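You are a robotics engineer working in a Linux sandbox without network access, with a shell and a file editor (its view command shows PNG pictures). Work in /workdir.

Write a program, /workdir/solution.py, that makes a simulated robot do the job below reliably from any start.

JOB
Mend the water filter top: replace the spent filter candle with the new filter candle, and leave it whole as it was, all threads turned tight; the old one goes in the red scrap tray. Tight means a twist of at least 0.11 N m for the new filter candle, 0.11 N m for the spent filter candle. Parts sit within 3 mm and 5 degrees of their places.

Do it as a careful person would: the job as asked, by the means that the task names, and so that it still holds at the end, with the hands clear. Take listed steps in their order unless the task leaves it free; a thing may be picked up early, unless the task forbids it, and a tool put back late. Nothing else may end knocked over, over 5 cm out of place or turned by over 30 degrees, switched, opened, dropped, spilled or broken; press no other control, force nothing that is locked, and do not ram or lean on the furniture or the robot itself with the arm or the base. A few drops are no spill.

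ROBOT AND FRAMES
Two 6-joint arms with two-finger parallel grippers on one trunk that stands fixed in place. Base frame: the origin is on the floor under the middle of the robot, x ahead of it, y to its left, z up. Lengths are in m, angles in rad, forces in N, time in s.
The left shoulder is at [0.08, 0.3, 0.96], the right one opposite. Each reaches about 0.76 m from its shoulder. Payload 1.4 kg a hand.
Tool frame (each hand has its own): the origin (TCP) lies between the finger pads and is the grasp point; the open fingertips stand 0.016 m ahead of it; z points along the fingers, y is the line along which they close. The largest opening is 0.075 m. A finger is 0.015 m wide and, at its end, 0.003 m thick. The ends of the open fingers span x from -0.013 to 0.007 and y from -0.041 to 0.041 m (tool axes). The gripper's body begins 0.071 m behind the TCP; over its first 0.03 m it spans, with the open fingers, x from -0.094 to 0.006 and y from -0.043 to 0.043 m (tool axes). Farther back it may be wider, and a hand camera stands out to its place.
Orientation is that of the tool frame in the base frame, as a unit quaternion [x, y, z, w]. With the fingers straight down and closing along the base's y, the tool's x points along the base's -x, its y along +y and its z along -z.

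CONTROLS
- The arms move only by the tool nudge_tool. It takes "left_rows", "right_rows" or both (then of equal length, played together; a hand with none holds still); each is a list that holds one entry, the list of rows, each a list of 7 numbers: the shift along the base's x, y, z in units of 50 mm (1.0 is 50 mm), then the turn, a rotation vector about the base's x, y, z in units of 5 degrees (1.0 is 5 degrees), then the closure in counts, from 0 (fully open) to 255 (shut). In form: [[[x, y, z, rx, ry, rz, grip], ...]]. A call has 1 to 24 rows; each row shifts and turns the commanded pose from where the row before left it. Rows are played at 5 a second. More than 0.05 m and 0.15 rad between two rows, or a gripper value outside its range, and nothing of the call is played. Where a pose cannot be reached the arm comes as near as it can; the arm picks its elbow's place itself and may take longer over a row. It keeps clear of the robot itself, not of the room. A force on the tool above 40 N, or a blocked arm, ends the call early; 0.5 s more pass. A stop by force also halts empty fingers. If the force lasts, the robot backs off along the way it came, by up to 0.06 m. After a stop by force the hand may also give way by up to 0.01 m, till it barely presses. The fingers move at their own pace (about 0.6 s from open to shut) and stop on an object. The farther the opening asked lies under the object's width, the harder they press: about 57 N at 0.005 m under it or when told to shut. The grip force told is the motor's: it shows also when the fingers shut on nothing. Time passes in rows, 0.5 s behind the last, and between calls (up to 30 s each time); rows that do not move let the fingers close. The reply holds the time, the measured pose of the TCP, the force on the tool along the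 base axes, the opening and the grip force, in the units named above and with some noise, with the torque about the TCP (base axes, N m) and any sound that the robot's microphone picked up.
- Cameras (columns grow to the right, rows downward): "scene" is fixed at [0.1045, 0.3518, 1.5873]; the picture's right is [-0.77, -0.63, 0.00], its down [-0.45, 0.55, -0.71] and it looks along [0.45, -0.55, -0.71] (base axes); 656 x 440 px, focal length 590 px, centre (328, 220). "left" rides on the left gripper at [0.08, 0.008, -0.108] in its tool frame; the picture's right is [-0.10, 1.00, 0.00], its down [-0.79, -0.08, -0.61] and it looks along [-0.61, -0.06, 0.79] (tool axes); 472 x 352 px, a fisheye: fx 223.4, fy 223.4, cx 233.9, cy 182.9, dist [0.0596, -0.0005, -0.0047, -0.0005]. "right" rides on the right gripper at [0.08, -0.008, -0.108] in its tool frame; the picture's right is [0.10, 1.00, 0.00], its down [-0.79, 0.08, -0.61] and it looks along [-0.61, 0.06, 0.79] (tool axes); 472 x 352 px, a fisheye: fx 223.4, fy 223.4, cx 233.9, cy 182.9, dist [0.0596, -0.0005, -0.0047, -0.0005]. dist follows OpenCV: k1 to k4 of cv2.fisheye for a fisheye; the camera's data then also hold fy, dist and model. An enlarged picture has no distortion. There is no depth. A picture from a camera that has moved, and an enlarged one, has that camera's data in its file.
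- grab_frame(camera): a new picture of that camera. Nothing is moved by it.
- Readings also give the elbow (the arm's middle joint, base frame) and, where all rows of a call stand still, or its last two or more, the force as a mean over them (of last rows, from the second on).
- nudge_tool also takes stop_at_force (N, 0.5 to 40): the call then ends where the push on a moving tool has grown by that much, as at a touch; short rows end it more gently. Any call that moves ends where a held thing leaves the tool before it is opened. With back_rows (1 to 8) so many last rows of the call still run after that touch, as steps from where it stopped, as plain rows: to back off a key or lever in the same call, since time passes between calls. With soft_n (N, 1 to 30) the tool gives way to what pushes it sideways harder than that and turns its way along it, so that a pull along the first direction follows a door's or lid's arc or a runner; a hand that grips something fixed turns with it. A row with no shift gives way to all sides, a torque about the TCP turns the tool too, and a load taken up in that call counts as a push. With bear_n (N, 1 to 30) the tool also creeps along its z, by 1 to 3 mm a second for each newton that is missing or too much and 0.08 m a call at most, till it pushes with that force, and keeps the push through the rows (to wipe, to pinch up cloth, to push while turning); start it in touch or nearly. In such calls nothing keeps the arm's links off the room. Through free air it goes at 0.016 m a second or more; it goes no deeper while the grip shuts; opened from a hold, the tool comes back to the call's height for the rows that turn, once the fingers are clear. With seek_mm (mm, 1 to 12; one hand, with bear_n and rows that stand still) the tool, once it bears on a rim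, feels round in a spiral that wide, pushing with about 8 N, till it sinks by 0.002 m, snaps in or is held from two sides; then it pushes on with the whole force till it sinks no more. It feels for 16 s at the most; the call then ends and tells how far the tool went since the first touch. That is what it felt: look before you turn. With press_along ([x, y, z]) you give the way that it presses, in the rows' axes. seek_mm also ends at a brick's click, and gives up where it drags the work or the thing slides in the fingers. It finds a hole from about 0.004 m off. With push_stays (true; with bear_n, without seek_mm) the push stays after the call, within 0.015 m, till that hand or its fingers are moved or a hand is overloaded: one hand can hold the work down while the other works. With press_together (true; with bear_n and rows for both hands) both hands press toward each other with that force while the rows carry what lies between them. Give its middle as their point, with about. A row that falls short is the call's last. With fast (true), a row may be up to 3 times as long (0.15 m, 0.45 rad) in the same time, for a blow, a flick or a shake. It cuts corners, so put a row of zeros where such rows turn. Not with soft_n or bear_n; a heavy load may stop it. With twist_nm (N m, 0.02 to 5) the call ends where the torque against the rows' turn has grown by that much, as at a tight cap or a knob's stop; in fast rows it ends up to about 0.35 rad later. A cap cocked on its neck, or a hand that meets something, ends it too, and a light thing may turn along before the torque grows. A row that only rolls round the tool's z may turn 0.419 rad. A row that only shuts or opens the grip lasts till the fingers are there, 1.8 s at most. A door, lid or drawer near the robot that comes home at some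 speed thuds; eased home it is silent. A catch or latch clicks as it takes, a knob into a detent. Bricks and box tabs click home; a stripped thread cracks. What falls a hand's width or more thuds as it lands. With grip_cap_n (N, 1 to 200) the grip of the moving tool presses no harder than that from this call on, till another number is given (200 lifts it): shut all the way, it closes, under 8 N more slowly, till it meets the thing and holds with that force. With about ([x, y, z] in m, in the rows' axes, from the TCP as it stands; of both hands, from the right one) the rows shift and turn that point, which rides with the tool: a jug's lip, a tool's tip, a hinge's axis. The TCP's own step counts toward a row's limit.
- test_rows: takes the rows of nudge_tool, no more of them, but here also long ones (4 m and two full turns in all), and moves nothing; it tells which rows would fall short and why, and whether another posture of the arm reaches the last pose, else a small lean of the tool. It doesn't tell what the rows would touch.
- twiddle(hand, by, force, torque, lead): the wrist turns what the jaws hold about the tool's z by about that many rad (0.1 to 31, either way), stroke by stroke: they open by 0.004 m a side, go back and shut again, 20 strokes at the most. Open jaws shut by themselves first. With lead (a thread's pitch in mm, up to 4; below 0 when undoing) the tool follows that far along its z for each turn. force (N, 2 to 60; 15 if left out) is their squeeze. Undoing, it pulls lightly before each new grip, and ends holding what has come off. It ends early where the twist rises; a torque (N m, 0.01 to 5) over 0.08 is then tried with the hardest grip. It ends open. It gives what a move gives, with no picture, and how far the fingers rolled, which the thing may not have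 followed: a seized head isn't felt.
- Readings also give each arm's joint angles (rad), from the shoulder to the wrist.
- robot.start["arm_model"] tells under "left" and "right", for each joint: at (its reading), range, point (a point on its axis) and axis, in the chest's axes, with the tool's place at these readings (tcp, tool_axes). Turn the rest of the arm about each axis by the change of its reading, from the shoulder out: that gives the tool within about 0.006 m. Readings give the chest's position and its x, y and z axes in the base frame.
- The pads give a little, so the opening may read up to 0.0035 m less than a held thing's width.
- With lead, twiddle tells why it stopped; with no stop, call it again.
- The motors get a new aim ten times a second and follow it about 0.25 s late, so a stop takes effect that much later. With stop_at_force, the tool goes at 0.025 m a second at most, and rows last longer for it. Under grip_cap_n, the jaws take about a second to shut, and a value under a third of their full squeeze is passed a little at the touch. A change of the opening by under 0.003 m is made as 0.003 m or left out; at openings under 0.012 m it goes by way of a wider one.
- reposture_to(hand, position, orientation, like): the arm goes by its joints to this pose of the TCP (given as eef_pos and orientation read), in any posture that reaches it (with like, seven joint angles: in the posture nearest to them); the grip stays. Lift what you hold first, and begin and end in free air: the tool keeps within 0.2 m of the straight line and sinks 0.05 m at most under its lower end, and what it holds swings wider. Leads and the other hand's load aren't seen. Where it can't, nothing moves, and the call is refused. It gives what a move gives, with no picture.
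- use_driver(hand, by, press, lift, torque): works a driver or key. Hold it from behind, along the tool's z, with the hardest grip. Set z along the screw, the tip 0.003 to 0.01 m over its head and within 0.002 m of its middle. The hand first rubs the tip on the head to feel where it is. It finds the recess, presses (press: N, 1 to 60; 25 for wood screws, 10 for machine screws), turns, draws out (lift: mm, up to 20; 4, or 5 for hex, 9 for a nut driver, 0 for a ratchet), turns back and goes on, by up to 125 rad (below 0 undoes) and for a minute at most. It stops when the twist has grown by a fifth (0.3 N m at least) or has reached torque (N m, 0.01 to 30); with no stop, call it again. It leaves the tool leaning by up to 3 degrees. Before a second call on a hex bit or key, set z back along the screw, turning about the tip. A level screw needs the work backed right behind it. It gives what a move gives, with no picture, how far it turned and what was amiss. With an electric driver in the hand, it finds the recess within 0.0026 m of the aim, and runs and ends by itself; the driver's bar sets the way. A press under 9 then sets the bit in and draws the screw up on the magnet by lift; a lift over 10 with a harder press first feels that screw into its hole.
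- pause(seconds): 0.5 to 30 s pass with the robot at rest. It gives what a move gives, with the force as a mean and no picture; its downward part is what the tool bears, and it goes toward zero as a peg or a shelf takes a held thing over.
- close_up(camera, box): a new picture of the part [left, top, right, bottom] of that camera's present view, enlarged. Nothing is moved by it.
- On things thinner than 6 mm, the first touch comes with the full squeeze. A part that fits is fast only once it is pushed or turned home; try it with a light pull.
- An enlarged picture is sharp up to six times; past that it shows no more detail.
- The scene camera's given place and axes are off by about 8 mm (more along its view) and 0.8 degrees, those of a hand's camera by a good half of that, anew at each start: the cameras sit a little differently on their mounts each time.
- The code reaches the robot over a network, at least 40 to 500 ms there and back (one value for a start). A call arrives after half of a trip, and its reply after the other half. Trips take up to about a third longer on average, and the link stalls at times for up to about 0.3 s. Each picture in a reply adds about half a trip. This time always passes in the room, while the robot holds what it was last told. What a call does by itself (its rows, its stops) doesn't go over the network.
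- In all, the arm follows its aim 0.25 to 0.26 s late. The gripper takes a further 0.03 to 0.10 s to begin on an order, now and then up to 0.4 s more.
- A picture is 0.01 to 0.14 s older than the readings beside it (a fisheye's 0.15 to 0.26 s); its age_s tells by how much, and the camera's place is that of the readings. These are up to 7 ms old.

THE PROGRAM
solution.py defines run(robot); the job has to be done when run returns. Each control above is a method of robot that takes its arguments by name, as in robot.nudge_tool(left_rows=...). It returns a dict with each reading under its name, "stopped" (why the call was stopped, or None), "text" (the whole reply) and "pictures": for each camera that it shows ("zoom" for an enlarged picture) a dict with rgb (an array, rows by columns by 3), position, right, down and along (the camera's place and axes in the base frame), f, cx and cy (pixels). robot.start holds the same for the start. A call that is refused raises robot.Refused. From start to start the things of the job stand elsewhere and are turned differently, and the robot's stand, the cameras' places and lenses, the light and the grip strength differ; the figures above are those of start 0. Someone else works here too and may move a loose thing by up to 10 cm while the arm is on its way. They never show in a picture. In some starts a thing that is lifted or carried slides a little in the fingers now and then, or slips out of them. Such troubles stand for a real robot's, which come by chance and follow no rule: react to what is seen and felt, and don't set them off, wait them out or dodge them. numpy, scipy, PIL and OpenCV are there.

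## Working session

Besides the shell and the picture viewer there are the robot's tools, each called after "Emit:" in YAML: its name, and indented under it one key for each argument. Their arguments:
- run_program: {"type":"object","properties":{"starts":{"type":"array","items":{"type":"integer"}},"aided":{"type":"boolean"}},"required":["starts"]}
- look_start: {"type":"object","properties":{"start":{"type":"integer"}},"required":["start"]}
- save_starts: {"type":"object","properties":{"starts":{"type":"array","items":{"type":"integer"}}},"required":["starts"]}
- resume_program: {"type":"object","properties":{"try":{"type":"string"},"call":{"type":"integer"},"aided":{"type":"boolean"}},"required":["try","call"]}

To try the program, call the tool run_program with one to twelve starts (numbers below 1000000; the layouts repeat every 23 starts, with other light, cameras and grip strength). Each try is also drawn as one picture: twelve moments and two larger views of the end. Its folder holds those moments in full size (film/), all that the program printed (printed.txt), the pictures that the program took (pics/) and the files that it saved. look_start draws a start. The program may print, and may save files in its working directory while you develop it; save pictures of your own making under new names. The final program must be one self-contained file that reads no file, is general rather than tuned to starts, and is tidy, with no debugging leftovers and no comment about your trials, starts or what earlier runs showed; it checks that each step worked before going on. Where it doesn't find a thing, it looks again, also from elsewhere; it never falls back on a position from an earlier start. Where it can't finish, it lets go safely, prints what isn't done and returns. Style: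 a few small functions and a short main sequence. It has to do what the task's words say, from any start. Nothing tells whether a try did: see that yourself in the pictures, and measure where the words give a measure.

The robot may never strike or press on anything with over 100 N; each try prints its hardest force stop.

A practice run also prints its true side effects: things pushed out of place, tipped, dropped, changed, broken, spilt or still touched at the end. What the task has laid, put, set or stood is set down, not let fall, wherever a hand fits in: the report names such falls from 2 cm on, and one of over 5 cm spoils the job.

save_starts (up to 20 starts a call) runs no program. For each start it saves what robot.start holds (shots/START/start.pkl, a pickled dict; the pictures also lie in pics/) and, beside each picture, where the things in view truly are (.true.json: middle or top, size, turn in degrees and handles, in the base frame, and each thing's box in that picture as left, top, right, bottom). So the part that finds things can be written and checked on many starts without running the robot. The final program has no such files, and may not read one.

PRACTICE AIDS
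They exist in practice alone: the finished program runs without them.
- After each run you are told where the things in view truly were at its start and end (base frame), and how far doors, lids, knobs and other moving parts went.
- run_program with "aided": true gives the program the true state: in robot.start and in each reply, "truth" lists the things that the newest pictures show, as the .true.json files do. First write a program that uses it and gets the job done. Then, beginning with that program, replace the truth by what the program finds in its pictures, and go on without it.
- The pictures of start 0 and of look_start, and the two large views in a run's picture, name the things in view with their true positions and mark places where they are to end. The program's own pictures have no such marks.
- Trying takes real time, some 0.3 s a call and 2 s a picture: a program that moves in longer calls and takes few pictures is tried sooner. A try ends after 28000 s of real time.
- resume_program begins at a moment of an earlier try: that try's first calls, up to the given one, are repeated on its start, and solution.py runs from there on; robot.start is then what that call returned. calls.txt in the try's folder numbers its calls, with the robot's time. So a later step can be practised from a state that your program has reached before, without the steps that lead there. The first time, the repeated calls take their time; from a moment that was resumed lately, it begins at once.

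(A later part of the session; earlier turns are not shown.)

```bash
cd /workdir && wc -l src/* && cat src/a_geom* src/b_arm*
```

```text
   70 src/a_geom.py
  195 src/b_arm.py
  177 src/c_vision.py
  185 src/d_parts.py
  430 src/e_job.py
 1057 total
import cv2
import numpy as np
from scipy.linalg import block_diag
from scipy.ndimage import map_coordinates
from scipy.optimize import least_squares
from scipy.spatial.transform import Rotation

DEG = np.pi / 180
UP = np.array([0.0, 0.0, 1.0])


class Trouble(Exception):
    """A step did not work."""


# ---------------------------------------------------------------- poses (4 x 4)

def pose(at=(0, 0, 0), turn=(0, 0, 0)):
    T = np.eye(4)
    T[:3, :3] = cv2.Rodrigues(np.array(turn, float))[0]
    T[:3, 3] = at
    return T


def turn_of(T):
    return Rotation.from_matrix(T[:3, :3]).as_rotvec()


def inv(T):
    return np.linalg.inv(T)


def apply(T, points):
    return np.asarray(points) @ T[:3, :3].T + T[:3, 3]


def norm(v):
    return np.linalg.norm(v, axis=-1)


def unit(v):
    return v / (norm(v)[..., None] + 1e-12)


def step(A, B):
    """Shift and turn, in the outer axes, that lead from pose A to pose B."""
    return np.r_[B[:3, 3] - A[:3, 3], turn_of(B @ inv(A))]


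def stepped(T, by):
    """T shifted and turned about its own origin, in the outer axes."""
    out = pose(turn=np.r_[by, 0, 0, 0][3:6]) @ T
    out[:3, 3] = T[:3, 3] + by[:3]
    return out


def raised(T, height):
    return stepped(T, height * UP)


def footprint(T):
    """The level pose on the board below T."""
    return pose(T[:3, 3] * [1, 1, 0], turn_of(T) * UP)


def pointing(at, heading, lean=0.0):
    """Fingers down with the camera behind them, then leant forward along the heading."""
    return pose(at, heading * UP) @ pose(turn=(0, np.pi - lean, 0))


# ---------------------------------------------------------------- arms

JOINTS = [0, 1, 3, 4, 5, 6]
FRICTION = np.array([0.27, 0.85, 0.8, 0.5, 0.55, 0.4]) * DEG  # how far each joint trails its aim
STIFFNESS = np.array([80, 80, 80, 10, 10, 10])  # N m a radian
MARGIN = 0.025  # aims keep this far from the joints' limits, and targets twice as far
OPEN = 0.075
IN_FRONT = np.array([0.5, 0, 0.747])  # where the search for the work board begins
WAITING = np.array([0.3, 0.3, 1.02])  # where the left hand waits, and the right one opposite


def parts_of(way, pace):
    """Fractions that cut a way into rows of at most `pace` times the longest row."""
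    count = int(max(norm(way[:3]) / 0.05, norm(way[3:]) / 0.15) / pace) + 1
    return np.arange(1, count + 1) / count


class Arm:
    """One arm, moved in the frame of the work board (origin in the middle of its top)."""

    def __init__(self, robot, side, readings):
        self.robot, self.side, self.readings = robot, side, readings
        self.mirror = np.array([1, 1 if side == "left" else -1, 1])
        model = robot.start["arm_model"][side]
        chest = np.array(robot.start["chest position"])
        self.rest = np.array(model["at"])[JOINTS]
        self.low, self.high = np.array(model["range"])[JOINTS].T + [[2 * MARGIN], [-2 * MARGIN]]
        self.low[2] = 0.42  # the elbow is straight at about 0.15
        self.pivots = np.array(model["point"])[JOINTS] + chest
        self.axes = unit(np.array(model["axis"])[JOINTS])
        tool = Rotation.from_matrix(np.transpose(model["tool_axes"])).as_rotvec()
        self.tool = pose(model["tcp"] + chest, tool)
        self.errors = np.r_[np.zeros(6), -IN_FRONT]  # six joint offsets, then the shift from base to board
        self.doubt = np.diag(np.r_[np.array([4, 0.7, 0.7, 4, 3, 4]) * DEG, 0.2, 0.2, 0.02] ** 2)
        self.mount = self.told_mount(robot.start["pictures"][side])
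        self.mount[:3, 3] = self.mirror * (0.08, 0.008, -0.108)
        self.command = self.read_pose()
        self.target, self.way = self.joints(), np.zeros(6)  # where each joint should be, and which way it last ran
        self.sag, self.friction = np.zeros(6), FRICTION
        self.grip = 0.0
        self.load, self.hold = None, None  # the part in the hand, and the tool's pose in that part's frame

    def read(self, name):
        return np.array(self.readings[f"{self.side}_{name}"])

    def read_pose(self):
        return pose(self.read("eef_pos"), Rotation.from_quat(self.read("orientation")).as_rotvec())

    def told_mount(self, picture):
        axes = np.transpose([picture["right"], picture["down"], picture["along"]])
        return inv(self.read_pose()) @ pose(picture["position"], Rotation.from_matrix(axes).as_rotvec())

    def joints(self):
        return self.read("joint angles")[JOINTS]

    def gap(self):
        return float(self.read("finger_gap"))

    def chain(self, q):
        """Tool pose and Jacobian at the joint angles q."""
        T, axes, pivots = np.eye(4), [], []
        for axis, pivot, angle in zip(self.axes, self.pivots, q - self.rest):
            axes.append(T[:3, :3] @ axis)
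            pivots.append(apply(T, pivot))
            joint = pose(turn=axis * angle)
            joint[:3, 3] = pivot - apply(joint, pivot)
            T = T @ joint
        T = T @ self.tool
        return T, np.c_[np.cross(axes, T[:3, 3] - pivots), axes].T

    def placed(self, q, errors=None):
        """Where the tool truly is at the joint readings q."""
        errors = self.errors if errors is None else errors
        return pose(errors[6:]) @ self.chain(q + errors[:6])[0]

    def where(self, errors=None):
        q = self.joints()
        return self.placed(q, errors) @ inv(self.chain(q)[0]) @ self.read_pose()

    def solve(self, goal, q):
        """Joint readings that bring the tool nearest to the goal, and the room left to their limits."""
        goal = pose(-self.errors[6:]) @ goal
        weights = np.repeat([10.0, 1.0], 3)
        low, high = self.low, self.high
        for _ in range(30):
            T, jacobian = self.chain(q + self.errors[:6])
            miss, jacobian = weights * step(T, goal), weights[:, None] * jacobian
            if norm(miss) < 2e-4:
                return q, min((q - low).min(), (high - q).min())
            for _ in range(2):
                change = np.linalg.solve(jacobian.T @ jacobian + 1e-3 * np.eye(6), jacobian.T @ miss)
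                jacobian = jacobian * ~((q <= low) & (change < 0) | (q >= high) & (change > 0))
            q = np.clip(q + change * min(1, 0.4 / (abs(change).max() + 1e-9)), low, high)
        return q, -norm(miss)

    def room(self, *goals):
        """The least room to the joint limits over these poses; below zero if one is out of reach."""
        return min(self.solve(goal, self.rest)[1] for goal in goals)

    def swing(self, goal):
        """Poses on the way to a goal by the joints, for large turns."""
        return [self.placed(q) for q in np.linspace(self.target, self.solve(goal, self.rest)[0], 6)[1:]]

    def home(self, outward=0.0):
        return pointing(self.mirror * (WAITING + [0, outward, 0]) + self.errors[6:], 0)

    def carried(self):
        """The pose of the part in the hand."""
        return self.where() @ inv(self.hold)

    def shoulder(self):
        return self.pivots[0][:2] + self.errors[6:8]

    def heading(self, point):
        """Direction from the shoulder to a point."""
        x, y = point[:2] - self.shoulder()
        return np.arctan2(y, x)

    def aims(self, goals, pace, press):
        """Commanded poses, one a row, along straight lines through the goals, pressing down with that force."""
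        here, turned_at, aims = self.placed(self.target), self.joints(), [self.command]
        for goal in goals:
            way = step(here, goal)
            for part in parts_of(way, 0.8 * pace):
                last, ran = self.target, self.way
                self.target = self.solve(stepped(here, way * part), last)[0]
                runs = abs(self.target - turned_at) > 0.0012
                self.way = np.where(runs, np.sign(self.target - turned_at), ran)
                turned_at = np.where(runs, self.target, turned_at)
                lead = self.sag + self.way * self.friction - press * self.chain(self.target)[1][2] / STIFFNESS
                turns_back = any(self.way != ran)  # then the lag is taken up before the tool sets off
                for q in (last, self.target) if turns_back else (self.target,):
                    row = step(aims[-1], self.chain(np.clip(q + lead, self.low - MARGIN, self.high + MARGIN))[0])
                    aims += [stepped(aims[-1], row * share) for share in parts_of(row, 0.98)]
            here = goal
        return aims[1:] + aims[-1:]

    def rows(self, aims):
        rows = []
        for before, aim in zip([self.command] + aims, aims):
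            way = step(before, aim)
            rows.append([*map(float, way / np.repeat([0.05, 5 * DEG], 3)), self.grip])
        return rows

    def call(self, control, **arguments):
        try:
            reply = getattr(self.robot, control)(**arguments)
        except self.robot.Refused as refusal:
            raise Trouble(f"a call was refused ({refusal})")
        self.readings.update(reply)
        return reply

    def play(self, aims, **options):
        for first in range(0, len(aims), 24):
            batch = aims[first:first + 24]
            reply = self.call("nudge_tool", **{f"{self.side}_rows": [self.rows(batch)]}, **options)
            if reply["stopped"] or "out of reach" in reply["text"]:
                self.command, self.target = self.read_pose(), self.joints()
                if not reply["stopped"]:  # a stop resets the robot's own aim, falling short doesn't
                    self.call("reposture_to", hand=self.side, position=self.read("eef_pos").tolist(),
                              orientation=self.read("orientation").tolist(), like=self.read("joint angles").tolist())
                raise Trouble(reply["stopped"] or "a pose is out of reach")
            self.command = batch[-1]

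    def push(self, *goals, pace=1.2, press=0):
        """Go through the goals; the soft joints give way to whatever the hand meets."""
        self.play(self.aims(goals, pace, press))

    def move(self, *goals, pace=1.2, within=1.0, tries=7):
        """Go through free air, learn what the joints trail by and correct till the readings are that close."""
        for _ in range(tries):
            self.push(*goals, pace=pace)
            short = self.target - self.joints()
            self.sag = np.clip(self.sag + 0.5 * short, -3 * DEG, 3 * DEG)
            self.friction = np.clip(self.friction + 0.2 * short * self.way, FRICTION / 2, FRICTION * 2.5)
            goals = goals[-1:]
            if norm(step(self.where(), goals[0]) * [1, 1, 0.4, 0.03, 0.03, 0.03]) < within:
                break

    def relax(self):
        """Stop pressing on anything: aim at where the joints are."""
        self.target, self.way = self.joints(), np.zeros(6)
        self.push(self.placed(self.target))

    def jaws(self, opening):
        self.grip = float(np.clip(255 * (1 - opening / OPEN), 0, 255))
        self.play([self.command], grip_cap_n=30)

    def look(self, hide=True):
        self.call("pause", seconds=0.5)  # a picture is older than the readings beside it
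        picture = self.robot.grab_frame(camera=self.side)["pictures"][self.side]
        view = View(picture, self.where() @ self.mount)
        return hide_hand(view, self) if hide else view
```

```bash
cd /workdir && cat src/c_vision* src/d_parts*
```

```text
# ---------------------------------------------------------------- pictures

class View:
    """A hand camera's picture with the camera's pose."""

    def __init__(self, picture, camera):
        self.camera = camera
        self.rgb = np.asarray(picture["rgb"])
        self.focus, self.centre = picture["f"], np.array([picture["cx"], picture["cy"]])
        self.lens = np.poly1d([c for k in picture["dist"][::-1] for c in (k, 0)] + [1, 0])
        self.smooth = cv2.GaussianBlur(self.rgb.astype(np.float32), (0, 0), 0.6)
        self.usable = np.ones(self.rgb.shape[:2], np.uint8)
        v, u = np.indices(self.usable.shape)
        self.usable[np.hypot(u - self.centre[0], v - self.centre[1]) > 1.1 * self.focus] = 0
        self.usable[[0, 1, -2, -1]] = self.usable[:, [0, 1, -2, -1]] = 0

    def pixels(self, points):
        """Project points given in the camera's frame."""
        off_axis = norm(points[..., :2])[..., None] + 1e-12
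        angle = np.minimum(np.arctan2(off_axis, points[..., 2:]), 1.6)
        return self.centre + self.focus * self.lens(angle) * points[..., :2] / off_axis

    def rays(self, pixels):
        """Directions, in the board's frame, that pixels look along."""
        flat = (np.asarray(pixels, float) - self.centre) / self.focus
        angles = np.linspace(0, 1.6, 400)
        angle = np.interp(norm(flat), self.lens(angles), angles)[..., None]
        return np.concatenate([np.sin(angle) * unit(flat), np.cos(angle)], -1) @ self.camera[:3, :3].T

    def on_level(self, pixels, height):
        rays = self.rays(pixels)
        return self.camera[:3, 3] + rays * ((height - self.camera[2, 3]) / np.minimum(rays[..., 2:], -0.05))

    def sample(self, pixels):
        flat = pixels.reshape(-1, pixels.shape[-2], 2).astype(np.float32)
        return cv2.remap(self.smooth, flat, None, cv2.INTER_LINEAR, None, cv2.BORDER_REPLICATE).reshape(*pixels.shape[:-1], 3)

    def sees(self, pixels):
        return map_coordinates(self.usable, [pixels[..., 1], pixels[..., 0]], order=0) > 0

    def cover(self, corners):
        """Leave out the pixels within a polygon."""
        corners = [corners.round().astype(np.int32)]
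        cv2.fillPoly(self.usable, corners, 0)
        cv2.polylines(self.usable, corners, True, 0, 6)

    def across(self, points, along):
        """Pixels of edge points (camera's frame) and the picture's directions across the edge."""
        pixels = self.pixels(points)
        along = unit(self.pixels(points + 1e-4 * along) - pixels)
        return pixels, along[..., ::-1] * [1, -1]

    def edges(self, pixels, across, contrast, reach):
        """The strongest step of the expected kind within `reach` pixels of each point."""
        offsets = np.arange(-reach - 1.5, reach + 1.6, 0.5)
        colours = self.sample(pixels[:, None] + offsets[:, None] * across[:, None])
        strength = strength_of(colours[:, 4:], colours[:, :-4], contrast[:, None])
        offsets, index = offsets[2:-2], np.arange(len(pixels))
        best = np.argmax((strength * (1 - 0.4 * (offsets / reach) ** 2))[:, 1:-1], 1) + 1
        left, peak, right = (strength[index, best + k] for k in (-1, 0, 1))
        shift = offsets[best] + np.clip(0.25 * (left - right) / np.minimum(left - 2 * peak + right, -1e-6), -0.7, 0.7)
        found = pixels + shift[:, None] * across
        return found, (peak > 0.025) & (abs(shift) <= reach) & self.sees(found)


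def tint(rgb):
    """Brightness, blue against yellow and green against red; light and shade change only the first."""
    logs = np.log(rgb + 12)
    return logs @ np.array([[0.15, -0.5, -1], [0.15, -0.5, 1], [0.15, 1, 0]], np.float32)


def strength_of(left, right, contrast):
    """The size of a step of colour, weighted by how well it agrees with the expected contrast."""
    agreement = (unit(tint(left) - tint(right)) * contrast).sum(-1) + 0.3 * ~contrast.any(-1)
    return norm(left - right) / np.sqrt(60 * (left + right + 60).sum(-1)) * np.clip(0.35 + agreement, 0, 1)


def polyline(corners, contrast, count):
    """Edge samples, each a row of place, direction and the contrast of its left to its right."""
    parts = (np.arange(count)[:, None] + 0.5) / count
    return np.vstack([np.c_[a + parts * (b - a), np.tile(np.r_[unit(b - a), contrast], (count, 1))]
                      for a, b in zip(corners, corners[1:])])


def fit(view, outline, place, doubt, reaches):
    """Pull an outline onto the picture's edges.

    place(x) is the thing's pose in the camera's frame, where x has the mean zero and the
    covariance `doubt`; outline(eye) gives its edge samples as seen from a point of its frame.
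    Returns x, its covariance and the share of the outline that lies on edges.
    """
    x, prior, share = np.zeros(len(doubt)), np.linalg.cholesky(inv(doubt)).T, 0.0
    for reach in reaches:
        T = place(x)
        samples = outline(inv(T)[:3, 3])
        pixels, across = view.across(apply(T, samples[:, :3]), samples[:, 3:6] @ T[:3, :3].T)
        found, good = view.edges(pixels, across, samples[:, 6:], reach)
        if good.sum() < 8:
            return x, doubt, 0.0
        slack = max(0.5, reach / 5)

        def misses(x):
            return ((view.pixels(apply(place(x), samples[good, :3])) - found[good]) * across[good]).sum(1)

        def cost(x):
            miss = misses(x) / slack
            return np.r_[np.sign(miss) * np.sqrt(np.log1p(miss ** 2)), prior @ x]

        result = least_squares(cost, x, x_scale=np.sqrt(np.diag(doubt)), max_nfev=12)
        x = result.x
        share = (abs(misses(x)) < 1).sum() / max(view.sees(pixels).sum(), 30)
    return x, inv(result.jac.T @ result.jac), share


# ---------------------------------------------------------------- calibration

FINGER_Z = np.array([16.3, 12.3, 6.3, 0.3, -9.7, -19.7, -29.7]) / 1000
FINGER_BACK_X = np.array([-4.7, -8.3, -13.8, -18.6, -24.8, -31.6, -37.9]) / 1000
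FINGER_THICK = np.array([2.6, 3.4, 4.4, 5.5, 7.2, 11.2, 15.4]) / 1000
FINGER_FRONT_X = 0.0063


def finger_corners(gap):
    """Both fingers' outlines in the tool's frame, as the hand's camera sees them."""
    inner = np.c_[FINGER_BACK_X, np.full(7, gap / 2), FINGER_Z]
    outer = np.c_[np.full(7, FINGER_FRONT_X), gap / 2 + FINGER_THICK, FINGER_Z]
    finger = np.vstack([inner[::-1], [FINGER_FRONT_X, gap / 2, FINGER_Z[0]], outer])
    return finger, finger[::-1] * [1, -1, 1]


def hide_hand(view, arm):
    """Leave out the pixels that the hand itself covers."""
    for finger, side in zip(finger_corners(arm.gap()), (1, -1)):
        root = [[FINGER_FRONT_X, side * (arm.gap() / 2 + 0.036), -0.071], [-0.065, side * arm.gap() / 2, -0.071]]
        view.cover(view.pixels(apply(inv(arm.mount), np.vstack([finger, root[::side]]))))
    body = np.linspace([-0.06, -0.08, -0.06], [-0.06, 0.08, -0.06], 9)
    view.cover(np.vstack([view.pixels(apply(inv(arm.mount), body)), [[420, 270], [420, 360], [50, 360], [50, 270]]]))
    return view


def calibrate_mount(arm, view):
    """Find the camera's place on the hand from where it shows the fingers."""
    samples = np.vstack([polyline(finger, (1, 0, 0), 3) for finger in finger_corners(arm.gap())])
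    x, _, share = fit(view, lambda eye: samples, lambda x: inv(pose(x) @ arm.mount),
                      np.eye(3) * 0.005 ** 2, (16, 10, 6, 3, 2))
    if share > 0.7:
        arm.mount = pose(x) @ arm.mount
    return share > 0.7


def find_board(arm, view):
    """Rough calibration: try many places of the board against the blue top around it."""
    rng = np.random.default_rng(0)
    samples = BOARD.outline(UP)[::2]
    outward = np.cross(samples[:, 3:6], UP)
    mean, spread = np.zeros(6), np.r_[np.minimum(np.sqrt(np.diag(arm.doubt)[6:]), [0.1, 0.15, 0.004]), 0.05, 0.05, 0.06]
    for width in (0.04, 0.03, 0.025, 0.02, 0.015, 0.012):
        tries = mean + spread * rng.standard_normal((2500, 6))
        turns = Rotation.from_rotvec(tries[:, 3:]).as_matrix() @ view.camera[:3, :3]
        inside, outside = (view.pixels((samples[:, :3] + k * width * outward - tries[:, None, :3] - view.camera[:3, 3]) @ turns)
                           for k in (-1, 1))
        change = np.clip(tint(view.sample(outside)) - tint(view.sample(inside)), -0.5, 0.5)[..., 1]
        best = tries[np.argsort(-(change * view.sees(inside) * view.sees(outside)).sum(1))[:40]]
        mean, spread = best.mean(0), best.std(0) * 1.2
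    goal = stepped(view.camera, mean) @ inv(arm.mount)
    arm.errors[3:6] += np.linalg.solve(arm.chain(arm.joints())[1][3:, 3:], mean[3:])
    arm.errors[6:] += step(arm.where(), goal)[:3]


def calibrate_joints(arm, view):
    """Improve the joint offsets and the board's place from the board's edges."""
    play = np.diag(np.repeat([0.002, 0.35 * DEG], 3) ** 2)
    x, doubt, share = fit(view, BOARD.outline, lambda x: inv(stepped(arm.where(arm.errors + x[:9]), x[9:]) @ arm.mount),
                          block_diag(arm.doubt, play), (14, 8, 4, 2, 2))
    if share > 0.5:
        arm.errors, arm.doubt = arm.errors + x[:9], doubt[:9, :9]
    return share > 0.5


# ---------------------------------------------------------------- the things

BLACK, WHITE, STEEL, CREAM = (-1, 0, 0), (0, 0, 0), (0, 0, 0), (0.9, 0, 0.4)  # contrasts, as tint() gives them
GREEN, BLUE, BROWN, RED, WOOD = (-0.3, 0, 0.9), (0, 1, 0), (0, -0.7, -0.7), (-0.3, 0, -0.95), (0, -1, 0)
PAD = pose((0.002, 0, -0.008))  # the tool's pose from the middle of the pads


def cross2(u, v):
    return u[..., 0] * v[..., 1] - u[..., 1] * v[..., 0]


def grip_at(height, lean):
    """The tool's pose in a part's frame, with the pads at that height (mm) and the fingers leant (degrees)."""
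    return pointing(height / 1000 * UP, 0, lean * DEG) @ PAD


class Box:
    """A rectangular thing with its origin below the middle of its top, which lies at `height`."""

    def __init__(self, name, size, height, colour):
        self.name, self.size, self.height, self.colour = name, np.array(size), height, colour
        self.radius, self.least = norm(self.size[:2]) / 2, 0.6

    def outline(self, eye):
        corners = np.array([[1, 1, 0], [-1, 1, 0], [-1, -1, 0], [1, -1, 0], [1, 1, 0]]) * self.size / 2
        sides = []
        for a, b in zip(corners, corners[1:]):
            level = (self.height - self.size[2] * ((eye - (a + b) / 2) @ (a + b) > 0)) * UP
            sides.append(polyline([a + level, b + level], self.colour, 40))
        return np.vstack(sides)


class Part:
    """A round part. Its profile runs from the middle of its foot, the origin, to the middle of its
    top: radius and height in mm, and the colour of the face that begins there. `seat` is its height
    in the chamber, `entry` the height over that at which it is lined up, `play` how far it can shift
    there, `width` its width at the grip, `least` the share of its outline that has to show."""

    def __init__(self, name, profile, grip=None, width=0, seat=0, entry=0, play=0, least=0.65):
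        self.name, self.grip, self.least = name, grip, least
        self.width, self.seat, self.entry, self.play = np.array([width, seat, entry, play]) / 1000
        self.corners = np.array([corner[:2] for corner in profile]) / 1000
        self.colours = np.array([corner[2] for corner in profile[:-1]], float)
        self.radius, self.height = self.corners.max(0)

    def hides(self, points, eye):
        """Which of the points lie behind the part."""
        ray = points[:, None] + np.geomspace(0.002, 0.2, 14)[:, None] * unit(eye - points)[:, None]
        ray = np.dstack([norm(ray[..., :2]), ray[..., 2]])[:, :, None]
        a, b, c, d = ray[:, :-1], ray[:, 1:], self.corners[:-1], self.corners[1:]
        return ((cross2(b - a, c - a) * cross2(b - a, d - a) < 0)
                & (cross2(d - c, a - c) * cross2(d - c, b - c) < 0)).any((1, 2))

    def outline(self, eye):
        """Samples of the edges that show from the eye: rims, creases and flanks."""
        away, toward = norm(eye[:2]) + 1e-9, np.arctan2(eye[1], eye[0])
        slopes = unit(np.diff(self.corners, axis=0))
        level = cross2([0, eye[2]] - self.corners[:-1], slopes)
        samples = []
        for k, (corner, slope, colour) in enumerate(zip(self.corners, slopes, self.colours)):
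            if slope[1] * away > abs(level[k]):
                spread = np.arccos(-level[k] / (slope[1] * away))
                ends = self.corners[k:k + 2]
                for side in (1, -1):
                    flank = [circle(*end, toward + side * spread) for end in ends[::side]]
                    samples.append(polyline(flank, colour, int(norm(ends[1] - ends[0]) / 0.003) + 1))
            if k:
                angles = np.linspace(-np.pi, np.pi, int(20 + 700 * corner[0]), endpoint=False)
                before, after = (slopes[j, 1] * away * np.cos(angles) + level[j] > 0 for j in (k - 1, k))
                contrast = np.outer(after, colour) - np.outer(before, self.colours[k - 1])
                rim = (before != after) & (cross2(slopes[k - 1], slope) > 0)
                crease = before & after & (contrast.any(1) | (slopes[k - 1] @ slope < 0.3))
                ring = np.c_[circle(*corner, toward + angles), circle(1, 0, toward + angles + np.pi / 2), unit(contrast)]
                samples.append(ring[rim | crease])
        samples = np.vstack(samples)
        return samples[~self.hides(samples[:, :3], eye)]


def circle(radius, height, angle):
    return np.stack(np.broadcast_arrays(radius * np.cos(angle), radius * np.sin(angle), height), -1)


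def candle_of(name, colour, width):
    return Part(name, [(0, 0, BLACK), (5.8, 0, BLACK), (5.8, 9.3, BLACK), (28.5, 9.3, BLACK), (28.5, 16.7, BLACK),
                       (26.4, 16.7, colour), (26.4, 56.5, colour), (23.2, 64, colour), (12, 67.9, colour), (0, 69.1)],
                grip_at(53, 20), width, seat=13.5, entry=15, least=0.6)


BOARD = Box("work board", (0.34, 0.88, 0.012), 0, WOOD)
TRAY = Box("scrap tray", (0.15, 0.1, 0.025), 0.03, RED)
CHAMBER = Part("chamber", [(0, 0, STEEL), (84.6, 0, STEEL), (84.6, 121.7, STEEL), (83.6, 121.7, STEEL), (83.6, 11, STEEL),
                           (29, 11, BLACK), (29, 22.6, BLACK), (9.4, 22.6, (-1.5, 0, 0)), (0, 15)], least=0.45)
LID = Part("lid", [(0, 0, STEEL), (92, 0, STEEL), (92, 8.6, STEEL), (45, 28, STEEL), (10.8, 31, BLACK),
                   (12.6, 36.6, BLACK), (12.6, 47.2, BLACK), (10, 49.8, BLACK), (0, 49.8)],
           grip_at(43.5, 30), width=25.3, seat=117, entry=14, play=4)
DISH = Part("strainer dish", [(0, 0, CREAM), (75, 0, CREAM), (80, 19, CREAM), (87.7, 19, CREAM), (87.7, 20.1, CREAM),
                              (76.5, 20.1, CREAM), (73, 1, CREAM), (25, 1, CREAM), (25, 19.5, CREAM), (23.3, 19.6, GREEN),
                              (23.3, 31, GREEN), (20.8, 35.8, GREEN), (16.5, 35.8, (-0.3, 0, 0)), (0, 35.8)],
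            grip_at(17, 30), width=52.8, seat=105, entry=10, play=4)
CAGE = Part("candle cage", [(0, 0, BLUE), (33.6, 0, BLUE), (33.6, 78.1, BLUE), (10.7, 78.1, BLUE), (10.7, 94, BLUE), (0, 94)],
            grip_at(90, 30), width=20.8, seat=10, entry=28)
SPENT, FRESH = candle_of("spent candle", BROWN, 52), candle_of("new candle", WHITE, 50.7)


# ---------------------------------------------------------------- finding them

SAFE = 0.2  # a hand at this height clears everything on the board
RUN_UP = np.array([1.5, 0, 0, 0, 1.5, 1.5]) * DEG  # takes up the play of the unloaded joints the same way at each look


def refine(view, thing, guess, doubt=None, reaches=(12, 8, 5, 3, 2)):
    """A thing's pose near a guess that is good to `doubt` (mm, degrees), and the share of its outline seen."""
    if doubt is None:
        plumb = abs(guess[2, :3])
        doubt = np.r_[5 - 2 * plumb, (1 + 9 * (plumb > 0.9)) * [1, 1, 0.01 if isinstance(thing, Part) else 1]]
    seen = inv(view.camera) @ guess
    x, _, share = fit(view, thing.outline, lambda x: seen @ pose(x[:3], x[3:]),
                      np.diag((doubt * np.repeat([0.001, DEG], 3)) ** 2), reaches)
    return guess @ pose(x[:3], x[3:]), share


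def square(half, pitch):
    """Level shifts on a grid."""
    line = np.arange(-half, half + 1) * pitch
    return np.array([(x, y, 0) for x in line for y in line])


def search(view, thing, guesses):
    """Slide each guess over a small level square and refine those that meet the picture's edges best."""
    shifts, ranked = square(4, 0.005), []
    for guess in guesses:
        seen = inv(view.camera) @ guess
        samples = thing.outline(inv(seen)[:3, 3])
        samples = samples[::len(samples) // 60 + 1]
        points = apply(seen, samples[:, :3]) + (shifts @ view.camera[:3, :3])[:, None]
        pixels, across = view.across(points, samples[:, 3:6] @ seen[:3, :3].T)
        strength = strength_of(view.sample(pixels + 2.5 * across), view.sample(pixels - 2.5 * across), samples[:, 6:])
        scores = (np.minimum(strength, 0.3) * view.sees(pixels)).mean(1)
        ranked.append((scores.max(), stepped(guess, shifts[scores.argmax()])))
    ranked.sort(key=lambda entry: -entry[0])
    return max((refine(view, thing, guess, reaches=(8, 5, 3, 2)) for _, guess in ranked[:5]), key=lambda found: found[1])


def hide_load(view, arm):
    """Leave out the pixels that the part in the hand covers."""
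    if arm.load:
        points = np.vstack([circle(*corner, np.arange(36) * 10 * DEG) for corner in arm.load.corners])
        pixels = view.pixels(apply(inv(arm.hold @ arm.mount), points))
        view.cover(cv2.convexHull(pixels.astype(np.float32)))
    return view


def viewpoint(arm, point, turn=0.0):
    """A tool pose from which the camera sees a point well, past what the hand holds."""
    facing, level = arm.heading(point) + turn, clear_height(arm)
    for lean in np.arange(10, 60, 4) * DEG:
        if arm.load:
            foot = (-0.35 * lean, -0.1, level - arm.hold[2, 3] - point[2])
            goal = pose(point, facing * UP) @ pose(foot) @ arm.hold
        else:
            goal = pointing(point, facing, lean) @ pose((-0.01, 0, -max(0.13, (level - point[2]) / np.cos(lean))))
        if arm.room(goal) > 0.05:
            break
    return goal


def look_from(arm, goal):
    travel(arm, arm.placed(arm.solve(goal, arm.rest)[0] - RUN_UP))
    arm.move(goal)
    return hide_load(arm.look(), arm)


def find(arm, thing, guesses, confirm=True):
    """Look for a thing at its likely poses, then farther round them and from other places."""
    for aside in (0, 0, 0), (0, -0.12, 0), (0, 0.12, 0), (-0.12, 0, 0):
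        aim = apply(guesses[0], thing.height * UP) + aside
        view = look_from(arm, viewpoint(arm, aim))
        for half in 0, 3:
            at, share = search(view, thing, [stepped(guess, shift) for guess in guesses for shift in square(half, 0.045)])
            if share > thing.least:
                far = norm(apply(at, thing.height * UP) - aim) > 0.05
                return find(arm, thing, [at], False) if far and confirm else at
    raise Trouble(f"the {thing.name} is not to be found")
```

```bash
cd /workdir && cat src/e_job*; ls dev tmp | head -100; cat dev/mk.sh
```

```text
# ---------------------------------------------------------------- handling

ASIDE = np.array([(0, 0, 0), (2, 0, 0), (-2, 0, 0), (0, 2, 0), (0, -2, 0)]) / 1000  # where a part that stands high is tried


def upright(arm, point, turn=0.0):
    """The pose of a standing part that faces away from the arm's shoulder."""
    return pose(point, (arm.heading(point) + turn) * UP)


def lying(point, heading):
    """The pose of a candle on its side over a point, with its dome toward the heading."""
    return pose(point + 0.027 * UP, heading * UP) @ pose(turn=(0, 94.5 * DEG, 0)) @ pose(-0.0345 * UP)


def clear_height(arm):
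    """The tool's height at which the hand and its load pass over the chamber."""
    return max(0.14, arm.load.seat + 0.04) + arm.load.grip[2, 3] if arm.load else SAFE


def travel(arm, goal, **options):
    """Go up, gently at first, then across and down."""
    start = arm.placed(arm.target)
    level = clear_height(arm) if norm(step(start, goal)[:2]) > 0.08 else max(start[2, 3], goal[2, 3])
    rise, fall = level - start[2, 3], level - goal[2, 3]
    up = [raised(start, rise * share) for share in (0.1, 0.3, 1)] if rise > 0.01 else []
    across = [raised(goal, fall)] if fall > 0.01 else []
    arm.move(*up, *across, goal, **options)


def opening_for(part):
    return max(part.width + 0.013, 0.05)


def close_on(arm, part, at, grip):
    """Grip a part; the fingers bring it into the plane between them."""
    arm.move(at @ grip, pace=0.5, within=0.0013)
    arm.jaws(0)
    if abs(arm.gap() - part.width) > 0.003:
        raise Trouble(f"the fingers missed the {part.name}")
    arm.load, arm.hold = part, stepped(grip, step(grip, inv(at) @ arm.where()) * [1, 0, 1, 0, 1, 0])


def pick(arm, part, at, grip, away=0.04 * UP):
    """Stop short of a part, look where it is, and grip it."""
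    arm.jaws(opening_for(part))
    for _ in range(3):
        travel(arm, stepped(at @ grip, away), within=0.003)
        seen, share = search(arm.look(), part, [at])
        if share < 0.6 * part.least:
            raise Trouble(f"the {part.name} is not where it was")
        shift = step(at, seen)[:3]
        at = seen if abs(at[2, 2]) < 0.5 else stepped(at, shift)
        if norm(shift) < 0.008:
            break
    close_on(arm, part, at, grip)
    return at


def take(arm, part, places):
    """Find a standing part and grip it, unless it is in the hand."""
    if not arm.load:
        places[part] = find(arm, part, [upright(arm, places[part][:3, 3])])
        places[part] = pick(arm, part, upright(arm, places[part][:3, 3]), part.grip)


def check_hold(arm):
    """Measure how the part sits in the fingers; returns the rest of the picture."""
    part, view = arm.load, arm.look()
    if abs(arm.gap() - part.width) > 0.004:
        raise Trouble(f"the {part.name} has left the fingers")
    swing = 0.7 if part in (SPENT, FRESH) else 3  # a candle's outline hardly shows its lean
    at, share = refine(view, part, arm.carried(), (3, 1, 4, 0.7, swing, 0.1))
    if share > 0.6 * part.least:
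        arm.hold = inv(at) @ arm.where()
    return hide_load(view, arm)


def hover(arm, goal, height):
    travel(arm, raised(goal, height) @ arm.hold, within=0.003)
    return check_hold(arm)


def insert(arm, goal):
    """Line the held part up and lower it till it is just over its goal; tells whether it got there."""
    tool = raised(goal, 0.0015) @ arm.hold
    arm.move(raised(tool, arm.load.entry), pace=0.5, within=0.0015)
    arm.push(tool, pace=0.25)
    miss = step(tool, arm.where())
    if miss[2] < 0.008 and norm(miss[:2]) > 0.001:
        arm.move(raised(tool, max(miss[2], 0)), within=0.0012, tries=3)
    return miss[2] < 0.008


def let_go(arm, away=0.045 * UP):
    opening = opening_for(arm.load) if arm.load else min(arm.gap() + 0.013, OPEN)
    here, arm.load = arm.where(), None
    arm.jaws(opening)
    arm.move(stepped(here, away), pace=0.6)


def set_down(arm, goal, places):
    """Lower the held part till it rests, let go and see that it stays."""
    part, tool = arm.load, goal @ arm.hold
    arm.move(raised(tool, 0.015), pace=0.5, within=0.004)
    arm.push(raised(tool, -0.001), pace=0.25, press=1)
    arm.relax()
    places[part] = arm.carried()
    let_go(arm)
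    places[part], share = refine(arm.look(), part, places[part], (5, 5, 4, 3, 3, 0.1))
    if share < 0.6 * part.least:
        raise Trouble(f"the {part.name} has not stayed where it was put")


def free_spot(arm, part, places, wish):
    """The level spot nearest to the wish that has room round it and is easy to reach."""
    spots = square(50, 0.01) + [0, round(wish[1], 2), 0]
    beside = abs(spots[:, 1]) > BOARD.size[1] / 2 + part.radius + 0.012
    spots[beside, 2] = -BOARD.size[2]
    free = (beside | (abs(spots[:, 1]) < BOARD.size[1] / 2 - 0.025)) & (abs(spots[:, 0] + 0.025) < 0.12)
    free &= norm(spots[:, :2] - arm.shoulder()) > 0.27
    for thing, at in places.items():
        if thing is not part:
            free &= norm(spots[:, :2] - at[:2, 3]) > thing.radius + part.radius + 0.015
    for spot in sorted(spots[free], key=lambda spot: norm(spot - wish)):
        if arm.room(upright(arm, spot) @ part.grip) > 0.12:
            return spot
    raise Trouble(f"there is no room for the {part.name}")


def set_aside(arm, places):
    """Stand the held part beside the chamber."""
    goal = upright(arm, free_spot(arm, arm.load, places, places[CHAMBER][:3, 3] + PARKING.get(arm.load, (0, 0.3, 0))))
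    hover(arm, goal, 0.025)
    set_down(arm, goal, places)


def line_up(arm, thing, places):
    """Hold a candle over a thing and look at both; returns the point of the board under the thing's middle."""
    view = hover(arm, upright(arm, places[thing][:3, 3]), 0.1)
    at, share = search(view, thing, [places[thing]])
    if share < thing.least:
        raise Trouble(f"the {thing.name} is not where it was")
    return footprint(at)[:3, 3]


# ---------------------------------------------------------------- turning the candle

STROKES = 6  # half turns that the thread takes
TIGHT = 0.15  # N m, with a margin over what is asked


def headings(start, end):
    return np.linspace(start, end, int(abs(end - start) / 8) + 2)[1:] * DEG


def twist(arm, axis, start, end, press):
    """Turn the held candle, pressing down so that the chamber stays; returns the torque that bends the wrist."""
    arm.push(*[upright(arm, axis, turn) @ arm.hold for turn in headings(start, end)], press=press)
    return abs(arm.target - arm.joints())[5] * STIFFNESS[5]


def regrip(arm, axis, start, end):
    """Open, swing back round the standing candle and grip it again."""
    part, arm.load = arm.load, None
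    arm.relax()
    arm.jaws(opening_for(part))
    arm.move(*[upright(arm, axis, turn) @ part.grip for turn in headings(start, end)])
    close_on(arm, part, upright(arm, axis, end * DEG), part.grip)


def comes_off(arm, axis):
    """Pull lightly at the candle, and lift it if it feels free; set it back unless the chamber is seen to stay."""
    arm.relax()
    here, sag, chamber = arm.where(), arm.sag, pose(axis * [1, 1, 0])
    arm.push(raised(here, 0.014), pace=0.4)
    arm.call("pause", seconds=0.5)
    if arm.read("contact_force")[2] > -4.5:
        arm.move(raised(here, 0.04), pace=0.4, within=0.003)
        view = hide_load(arm.look(), arm)
        stays, follows = (search(view, CHAMBER, [raised(chamber, rise)]) for rise in (0, 0.04))
        if max(stays, follows, key=lambda found: found[1])[0][2, 3] < 0.02:
            return True
    arm.sag = sag
    arm.push(here, pace=0.4)
    return False


# ---------------------------------------------------------------- the steps

PARKING = {LID: (-0.14, -0.34, 0), DISH: (-0.11, -0.15, 0), CAGE: (-0.14, 0, 0)}  # wished for, from the chamber
SIDE_GRIPS = [grip_at(36, lean) for lean in (115, 107)]
END_FOR_END = pose(0.072 * UP, (np.pi, 0, 0))
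MEETING = pose((0.42, 0, 0.93), (40 * DEG, 0, 0)) @ pose(turn=-75 * DEG * UP)  # the candle's pose, base frame


def calibrate(arm, places, other):
    """Learn the camera's place on the hand, the joints' offsets and the board's place."""
    travel(other, other.home(outward=0.12))
    travel(arm, arm.home())
    if places:
        arm.errors[6:], arm.doubt[6:, 6:] = other.errors[6:], np.eye(3) * 0.02 ** 2
    calibrate_mount(arm, arm.look(hide=False))
    find_board(arm, arm.look())
    seen = 0
    for x, y, turn in (-0.12, 0.15, 0), (-0.06, 0.33, 60), (-0.06, 0.33, -60):
        goal = viewpoint(arm, arm.mirror * (x, y, 0), arm.mirror[1] * turn * DEG) @ pose(-0.04 * UP)
        seen += calibrate_joints(arm, look_from(arm, goal))
    if seen < 2:
        raise Trouble("the work board is not to be made out")


def survey(arm, places):
    """Find the tray, and the filter top by its lid."""
    places[TRAY] = footprint(find(arm, TRAY, [pose((0, 0.05, 0), turn * UP) for turn in np.arange(0, 180, 12) * DEG]))
    places[CHAMBER] = footprint(find(arm, LID, [pose((0, -BOARD.size[1] / 4, LID.seat))]))


def take_out(arm, places, seats, part):
    """Grip a part; the first time, note where it sits in the chamber, as seen from afar and from close by."""
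    if part in seats:
        return take(arm, part, places)
    seen = find(arm, part, [upright(arm, places[CHAMBER][:3, 3] + part.seat * UP)])
    if norm(step(places[CHAMBER], seen)[:2]) > 0.006:
        places[CHAMBER] = footprint(seen)
    places[part] = pick(arm, part, upright(arm, seen[:3, 3]), part.grip)
    if norm(step(seen, places[part])[:2]) > 0.012:
        raise Trouble(f"the {part.name} has been moved")
    seats[part] = [step(places[CHAMBER], at)[:3] for at in (seen, places[part])]


def lift_out(arm, places, seats, part):
    """Lift a part off its seat and stand it beside the chamber."""
    take_out(arm, places, seats, part)
    set_aside(arm, places)


def unscrew(arm, places, seats):
    take_out(arm, places, seats, SPENT)
    seats[FRESH] = seats[SPENT]
    axis, start, press = footprint(places[SPENT])[:3, 3] + SPENT.seat * UP, 0, 12
    for stroke in range(2 * STROKES):
        press = 12 if twist(arm, axis, start, 90, press) > TIGHT else 2
        if stroke >= STROKES and comes_off(arm, axis):
            return arm.move(upright(arm, axis + 0.06 * UP) @ arm.hold)
        axis, start = axis + min(0.001, SPENT.seat + 0.006 - axis[2]) * UP, -90
        regrip(arm, axis, 90, -90)
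    raise Trouble("the spent candle does not come off")


def scrap(arm, places):
    """Stand the spent candle in the tray, tipped onto its stub and the edge of its foot."""
    take(arm, SPENT, places)
    places[TRAY] = footprint(find(arm, TRAY, [places[TRAY]]))
    goal = upright(arm, line_up(arm, TRAY, places)) @ pose((0, -0.013, 0.0065), (-22 * DEG, 0, 0))
    arm.move(raised(goal, 0.05) @ arm.hold)
    set_down(arm, goal, places)


def best_grip(arm, at, flip=np.eye(4)):
    """The side grip on a lying candle that leaves the joints most room: that room, the candle's pose, the grip."""
    options = [(at @ pose(turn=spin * DEG * UP), flip @ grip, abs(spin)) for spin in (0, 15, -15) for grip in SIDE_GRIPS]
    return max(((min(arm.room(at @ grip, raised(at @ grip, 0.045)), 0.25) - spin / 200, at, grip) for at, grip, spin in options),
               key=lambda option: option[0])


def fetch(arm, places):
    """Pick up the new candle with the camera at its stub's end; turn it round first where that is out of reach."""
    for _ in range(3):
        point = apply(places[FRESH], 0.0345 * UP) * [1, 1, 0] if FRESH in places else np.array([0, 0.28, 0])
        places[FRESH] = find(arm, FRESH, [lying(point, turn) for turn in np.arange(0, 360, 20) * DEG])
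        room, at, grip = best_grip(arm, places[FRESH])
        if room > 0.01:
            pick(arm, FRESH, at, grip, 0.05 * UP)
            return arm.move(raised(arm.where(), 0.06), pace=0.6)
        pick(arm, FRESH, *best_grip(arm, places[FRESH], END_FOR_END)[1:], 0.05 * UP)
        spot = free_spot(arm, FRESH, places, np.array([-0.01, 0.3, 0]))
        goals = [lying(spot, arm.heading(spot) + turn * DEG) for turn in (80, -80, 95, -95)]
        goal = max(goals, key=lambda goal: min(arm.room(goal @ arm.hold), best_grip(arm, goal)[0]))
        arm.move(raised(arm.where(), 0.05), pace=0.6)
        arm.move(*arm.swing(raised(goal, 0.05) @ arm.hold))
        set_down(arm, goal, places)
    raise Trouble("the new candle lies out of reach")


def hand_over(taker, places, giver):
    """The right hand takes the new candle by its dome, with its fingers across those of the left."""
    if not giver.load:
        fetch(giver, places)
    giver.move(*giver.swing(pose(giver.errors[6:]) @ MEETING @ giver.hold), within=0.004)
    check_hold(giver)
    at = giver.carried() @ pose(turn=90 * DEG * UP)
    taker.move(*taker.swing(stepped(at @ FRESH.grip, 0.08 * at[:3, 2])))
    pick(taker, FRESH, at, FRESH.grip, 0.035 * at[:3, 2])
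    let_go(giver, -0.07 * giver.where()[:3, 2])
    giver.move(*giver.swing(giver.home()))
    taker.move(*taker.swing(viewpoint(taker, places[CHAMBER][:3, 3] + CHAMBER.height * UP)))


def start_thread(arm, places, other):
    """Set the new candle's stub into the hole and give a quarter turn, till a pull shows that the thread has taken."""
    if not arm.load:
        hand_over(arm, places, other)
    places[CHAMBER] = footprint(find(arm, CHAMBER, [places[CHAMBER]]))
    for aside in ASIDE:
        seat = line_up(arm, CHAMBER, places) + FRESH.seat * UP
        axis = seat + aside + 0.006 * UP
        if insert(arm, upright(arm, axis)):
            twist(arm, axis, 0, -90, press=5)
            if not comes_off(arm, seat):
                places[FRESH] = upright(arm, axis)
                return let_go(arm, 0.03 * UP)
    raise Trouble("the thread of the new candle does not take")


def tighten(arm, places):
    """Screw the candle down, the last of it in small steps, till the torque has grown and stays so."""
    take(arm, FRESH, places)
    axis, start, torques = footprint(places[FRESH])[:3, 3] + (FRESH.seat + 0.005) * UP, 0, []
    for stroke in range(2 * STROKES):
        size = start + 90 if stroke < STROKES - 1 else 9
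        for end in range(start - size, -91, -size):
            torques.append(twist(arm, axis, end + size, end, press=5))
            tight = min(np.median(torques), 0.08) + TIGHT
            if torques[-1] > tight and twist(arm, axis, end, end - 3, press=10) > tight:
                arm.relax()
                return let_go(arm, 0.03 * UP)
        axis, start = axis - min(0.001, axis[2] - FRESH.seat) * UP, 90
        regrip(arm, axis, -90, 90)
    raise Trouble("the new candle does not get tight")


def follow_chamber(arm, places, seats, top):
    """Look where the chamber stands now, by the part that is uppermost in it."""
    places[top] = find(arm, top, [upright(arm, places[CHAMBER][:3, 3] + seats[top][0])])
    chamber = footprint(stepped(places[top], -seats[top][0]))
    if norm(step(places[CHAMBER], chamber)[:2]) > top.play:
        places[CHAMBER] = chamber


def seat_part(arm, places, goal):
    if not any(insert(arm, stepped(goal, aside)) for aside in ASIDE):
        raise Trouble(f"the {arm.load.name} does not go down")
    places[arm.load] = arm.carried()
    let_go(arm)


def put_back(arm, places, seats, part, below):
    """Bring a part back over the one below it, and shift it till it sits where it sat."""
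    if arm.load or norm(step(places[CHAMBER], places[part])[:2]) < CHAMBER.radius:
        lift_out(arm, places, seats, part)
    follow_chamber(arm, places, seats, below)
    take(arm, part, places)
    seat, goal = (upright(arm, places[CHAMBER][:3, 3] + offset) for offset in seats[part])
    hover(arm, goal, max(0.04, 0.1 - part.seat))
    for leeway in np.linspace(0.0016, 0.0026, 6) if part.play else (0.004, 0.005):
        if not arm.load:
            gripped = pick(arm, part, upright(arm, places[part][:3, 3]), part.grip)
            goal[:2, 3] = gripped[:2, 3] + step(places[part], seat)[:2]
        seat_part(arm, places, goal)
        places[part] = find(arm, part, [seat])
        miss = step(places[part], seat)
        if norm(miss[:2]) < leeway and abs(miss[2]) < 0.005 and norm(places[part][:2, 2]) < 4.5 * DEG:
            return
    raise Trouble(f"the {part.name} does not sit right")


def back_off(arm, places):
    """After a failed step: lift a part that is under way, and let go of anything else."""
    part = arm.load
    under_way = part and norm(step(places[part], arm.carried())[:3]) > 0.012
    if under_way and abs(arm.gap() - part.width) < 0.004:
        return arm.move(raised(arm.where(), 0.03), pace=0.5)
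    if under_way:
        places[part] = upright(arm, arm.carried()[:3, 3] * [1, 1, 0])
    if part or arm.grip == 255:
        let_go(arm)


def attempt(task, arms, places):
    for tries_left in 2, 1, 0:
        try:
            return task()
        except Trouble as trouble:
            print(trouble)
            for arm in arms:
                back_off(arm, places)
            if not tries_left:
                raise


def withdraw(arm, places):
    """Set down what the hand still holds, and take the hand away."""
    try:
        if arm.load:
            set_aside(arm, places)
        travel(arm, arm.home())
    except Trouble as trouble:
        print(f"The {arm.side} hand is not clear: {trouble}")


def run(robot):
    readings, places, seats = dict(robot.start), {}, {}
    left, right = arms = Arm(robot, "left", readings), Arm(robot, "right", readings)
    steps = [
        ("set up the right arm", calibrate, right, left),
        ("find the filter top", survey, right),
        ("take off the lid", lift_out, right, seats, LID),
        ("take out the dish", lift_out, right, seats, DISH),
        ("take out the cage", lift_out, right, seats, CAGE),
        ("unscrew the spent candle", unscrew, right, seats),
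        ("put it in the scrap tray", scrap, right),
        ("set up the left arm", calibrate, left, right),
        ("fit the new candle", start_thread, right, left),
        ("screw it tight", tighten, right),
        ("put back the cage", put_back, right, seats, CAGE, FRESH),
        ("put back the dish", put_back, right, seats, DISH, CAGE),
        ("put back the lid", put_back, right, seats, LID, DISH),
    ]
    try:
        while steps:
            _, task, arm, *more = steps[0]
            attempt(lambda: task(arm, places, *more), arms, places)
            del steps[0]
    except Trouble as trouble:
        print(f"Stopped: {trouble}. Not done:", "; ".join(name for name, *_ in steps))
    for arm in arms:
        withdraw(arm, places)
dev:
bl.py
bundle.py
cam.py
cm.py
d.sh
e1.py
e2.py
e3.py
e4.py
e5.py
e6.py
e7.py
e8.py
ev.py
fv.py
ho.py
ih.py
jm.py
jm2.py
jm3.py
jm4.py
jm5.py
kin.py
lg.py
lib.py
ma.sh
mk.sh
mock.py
mock0.py
model0.py
o1.py
o2.py
o3.py
o4.py
o5.py
o6.py
p1.py
p2.py
p3.py
p4.py
pl.py
pp.py
reach.py
rec.py
rec2.py
s1.py
shape.py
slip.py
stiff.py
sum.py
sv.py
t1.py
t2.py
tm.py
tr.py
xlib.py

tmp:
a.png
b.png
b2.py
bias.py
cen.py
cen2.py
ch.py
d.py
e14.py
extra.pkl
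fr.py
ho2.py
hv.py
jm.pkl
log.pkl
m0.txt
m1.txt
m10.txt
m2.txt
m3.txt
m4.txt
m5.txt
m6.txt
m7.txt
m8.txt
m9.txt
o.txt
rim.py
vp.py
cd /workdir; cat src/[a-e]_*.py ${1:+dev/$1.py} > solution.py; python3 -m py_compile solution.py; wc -l solution.py
```

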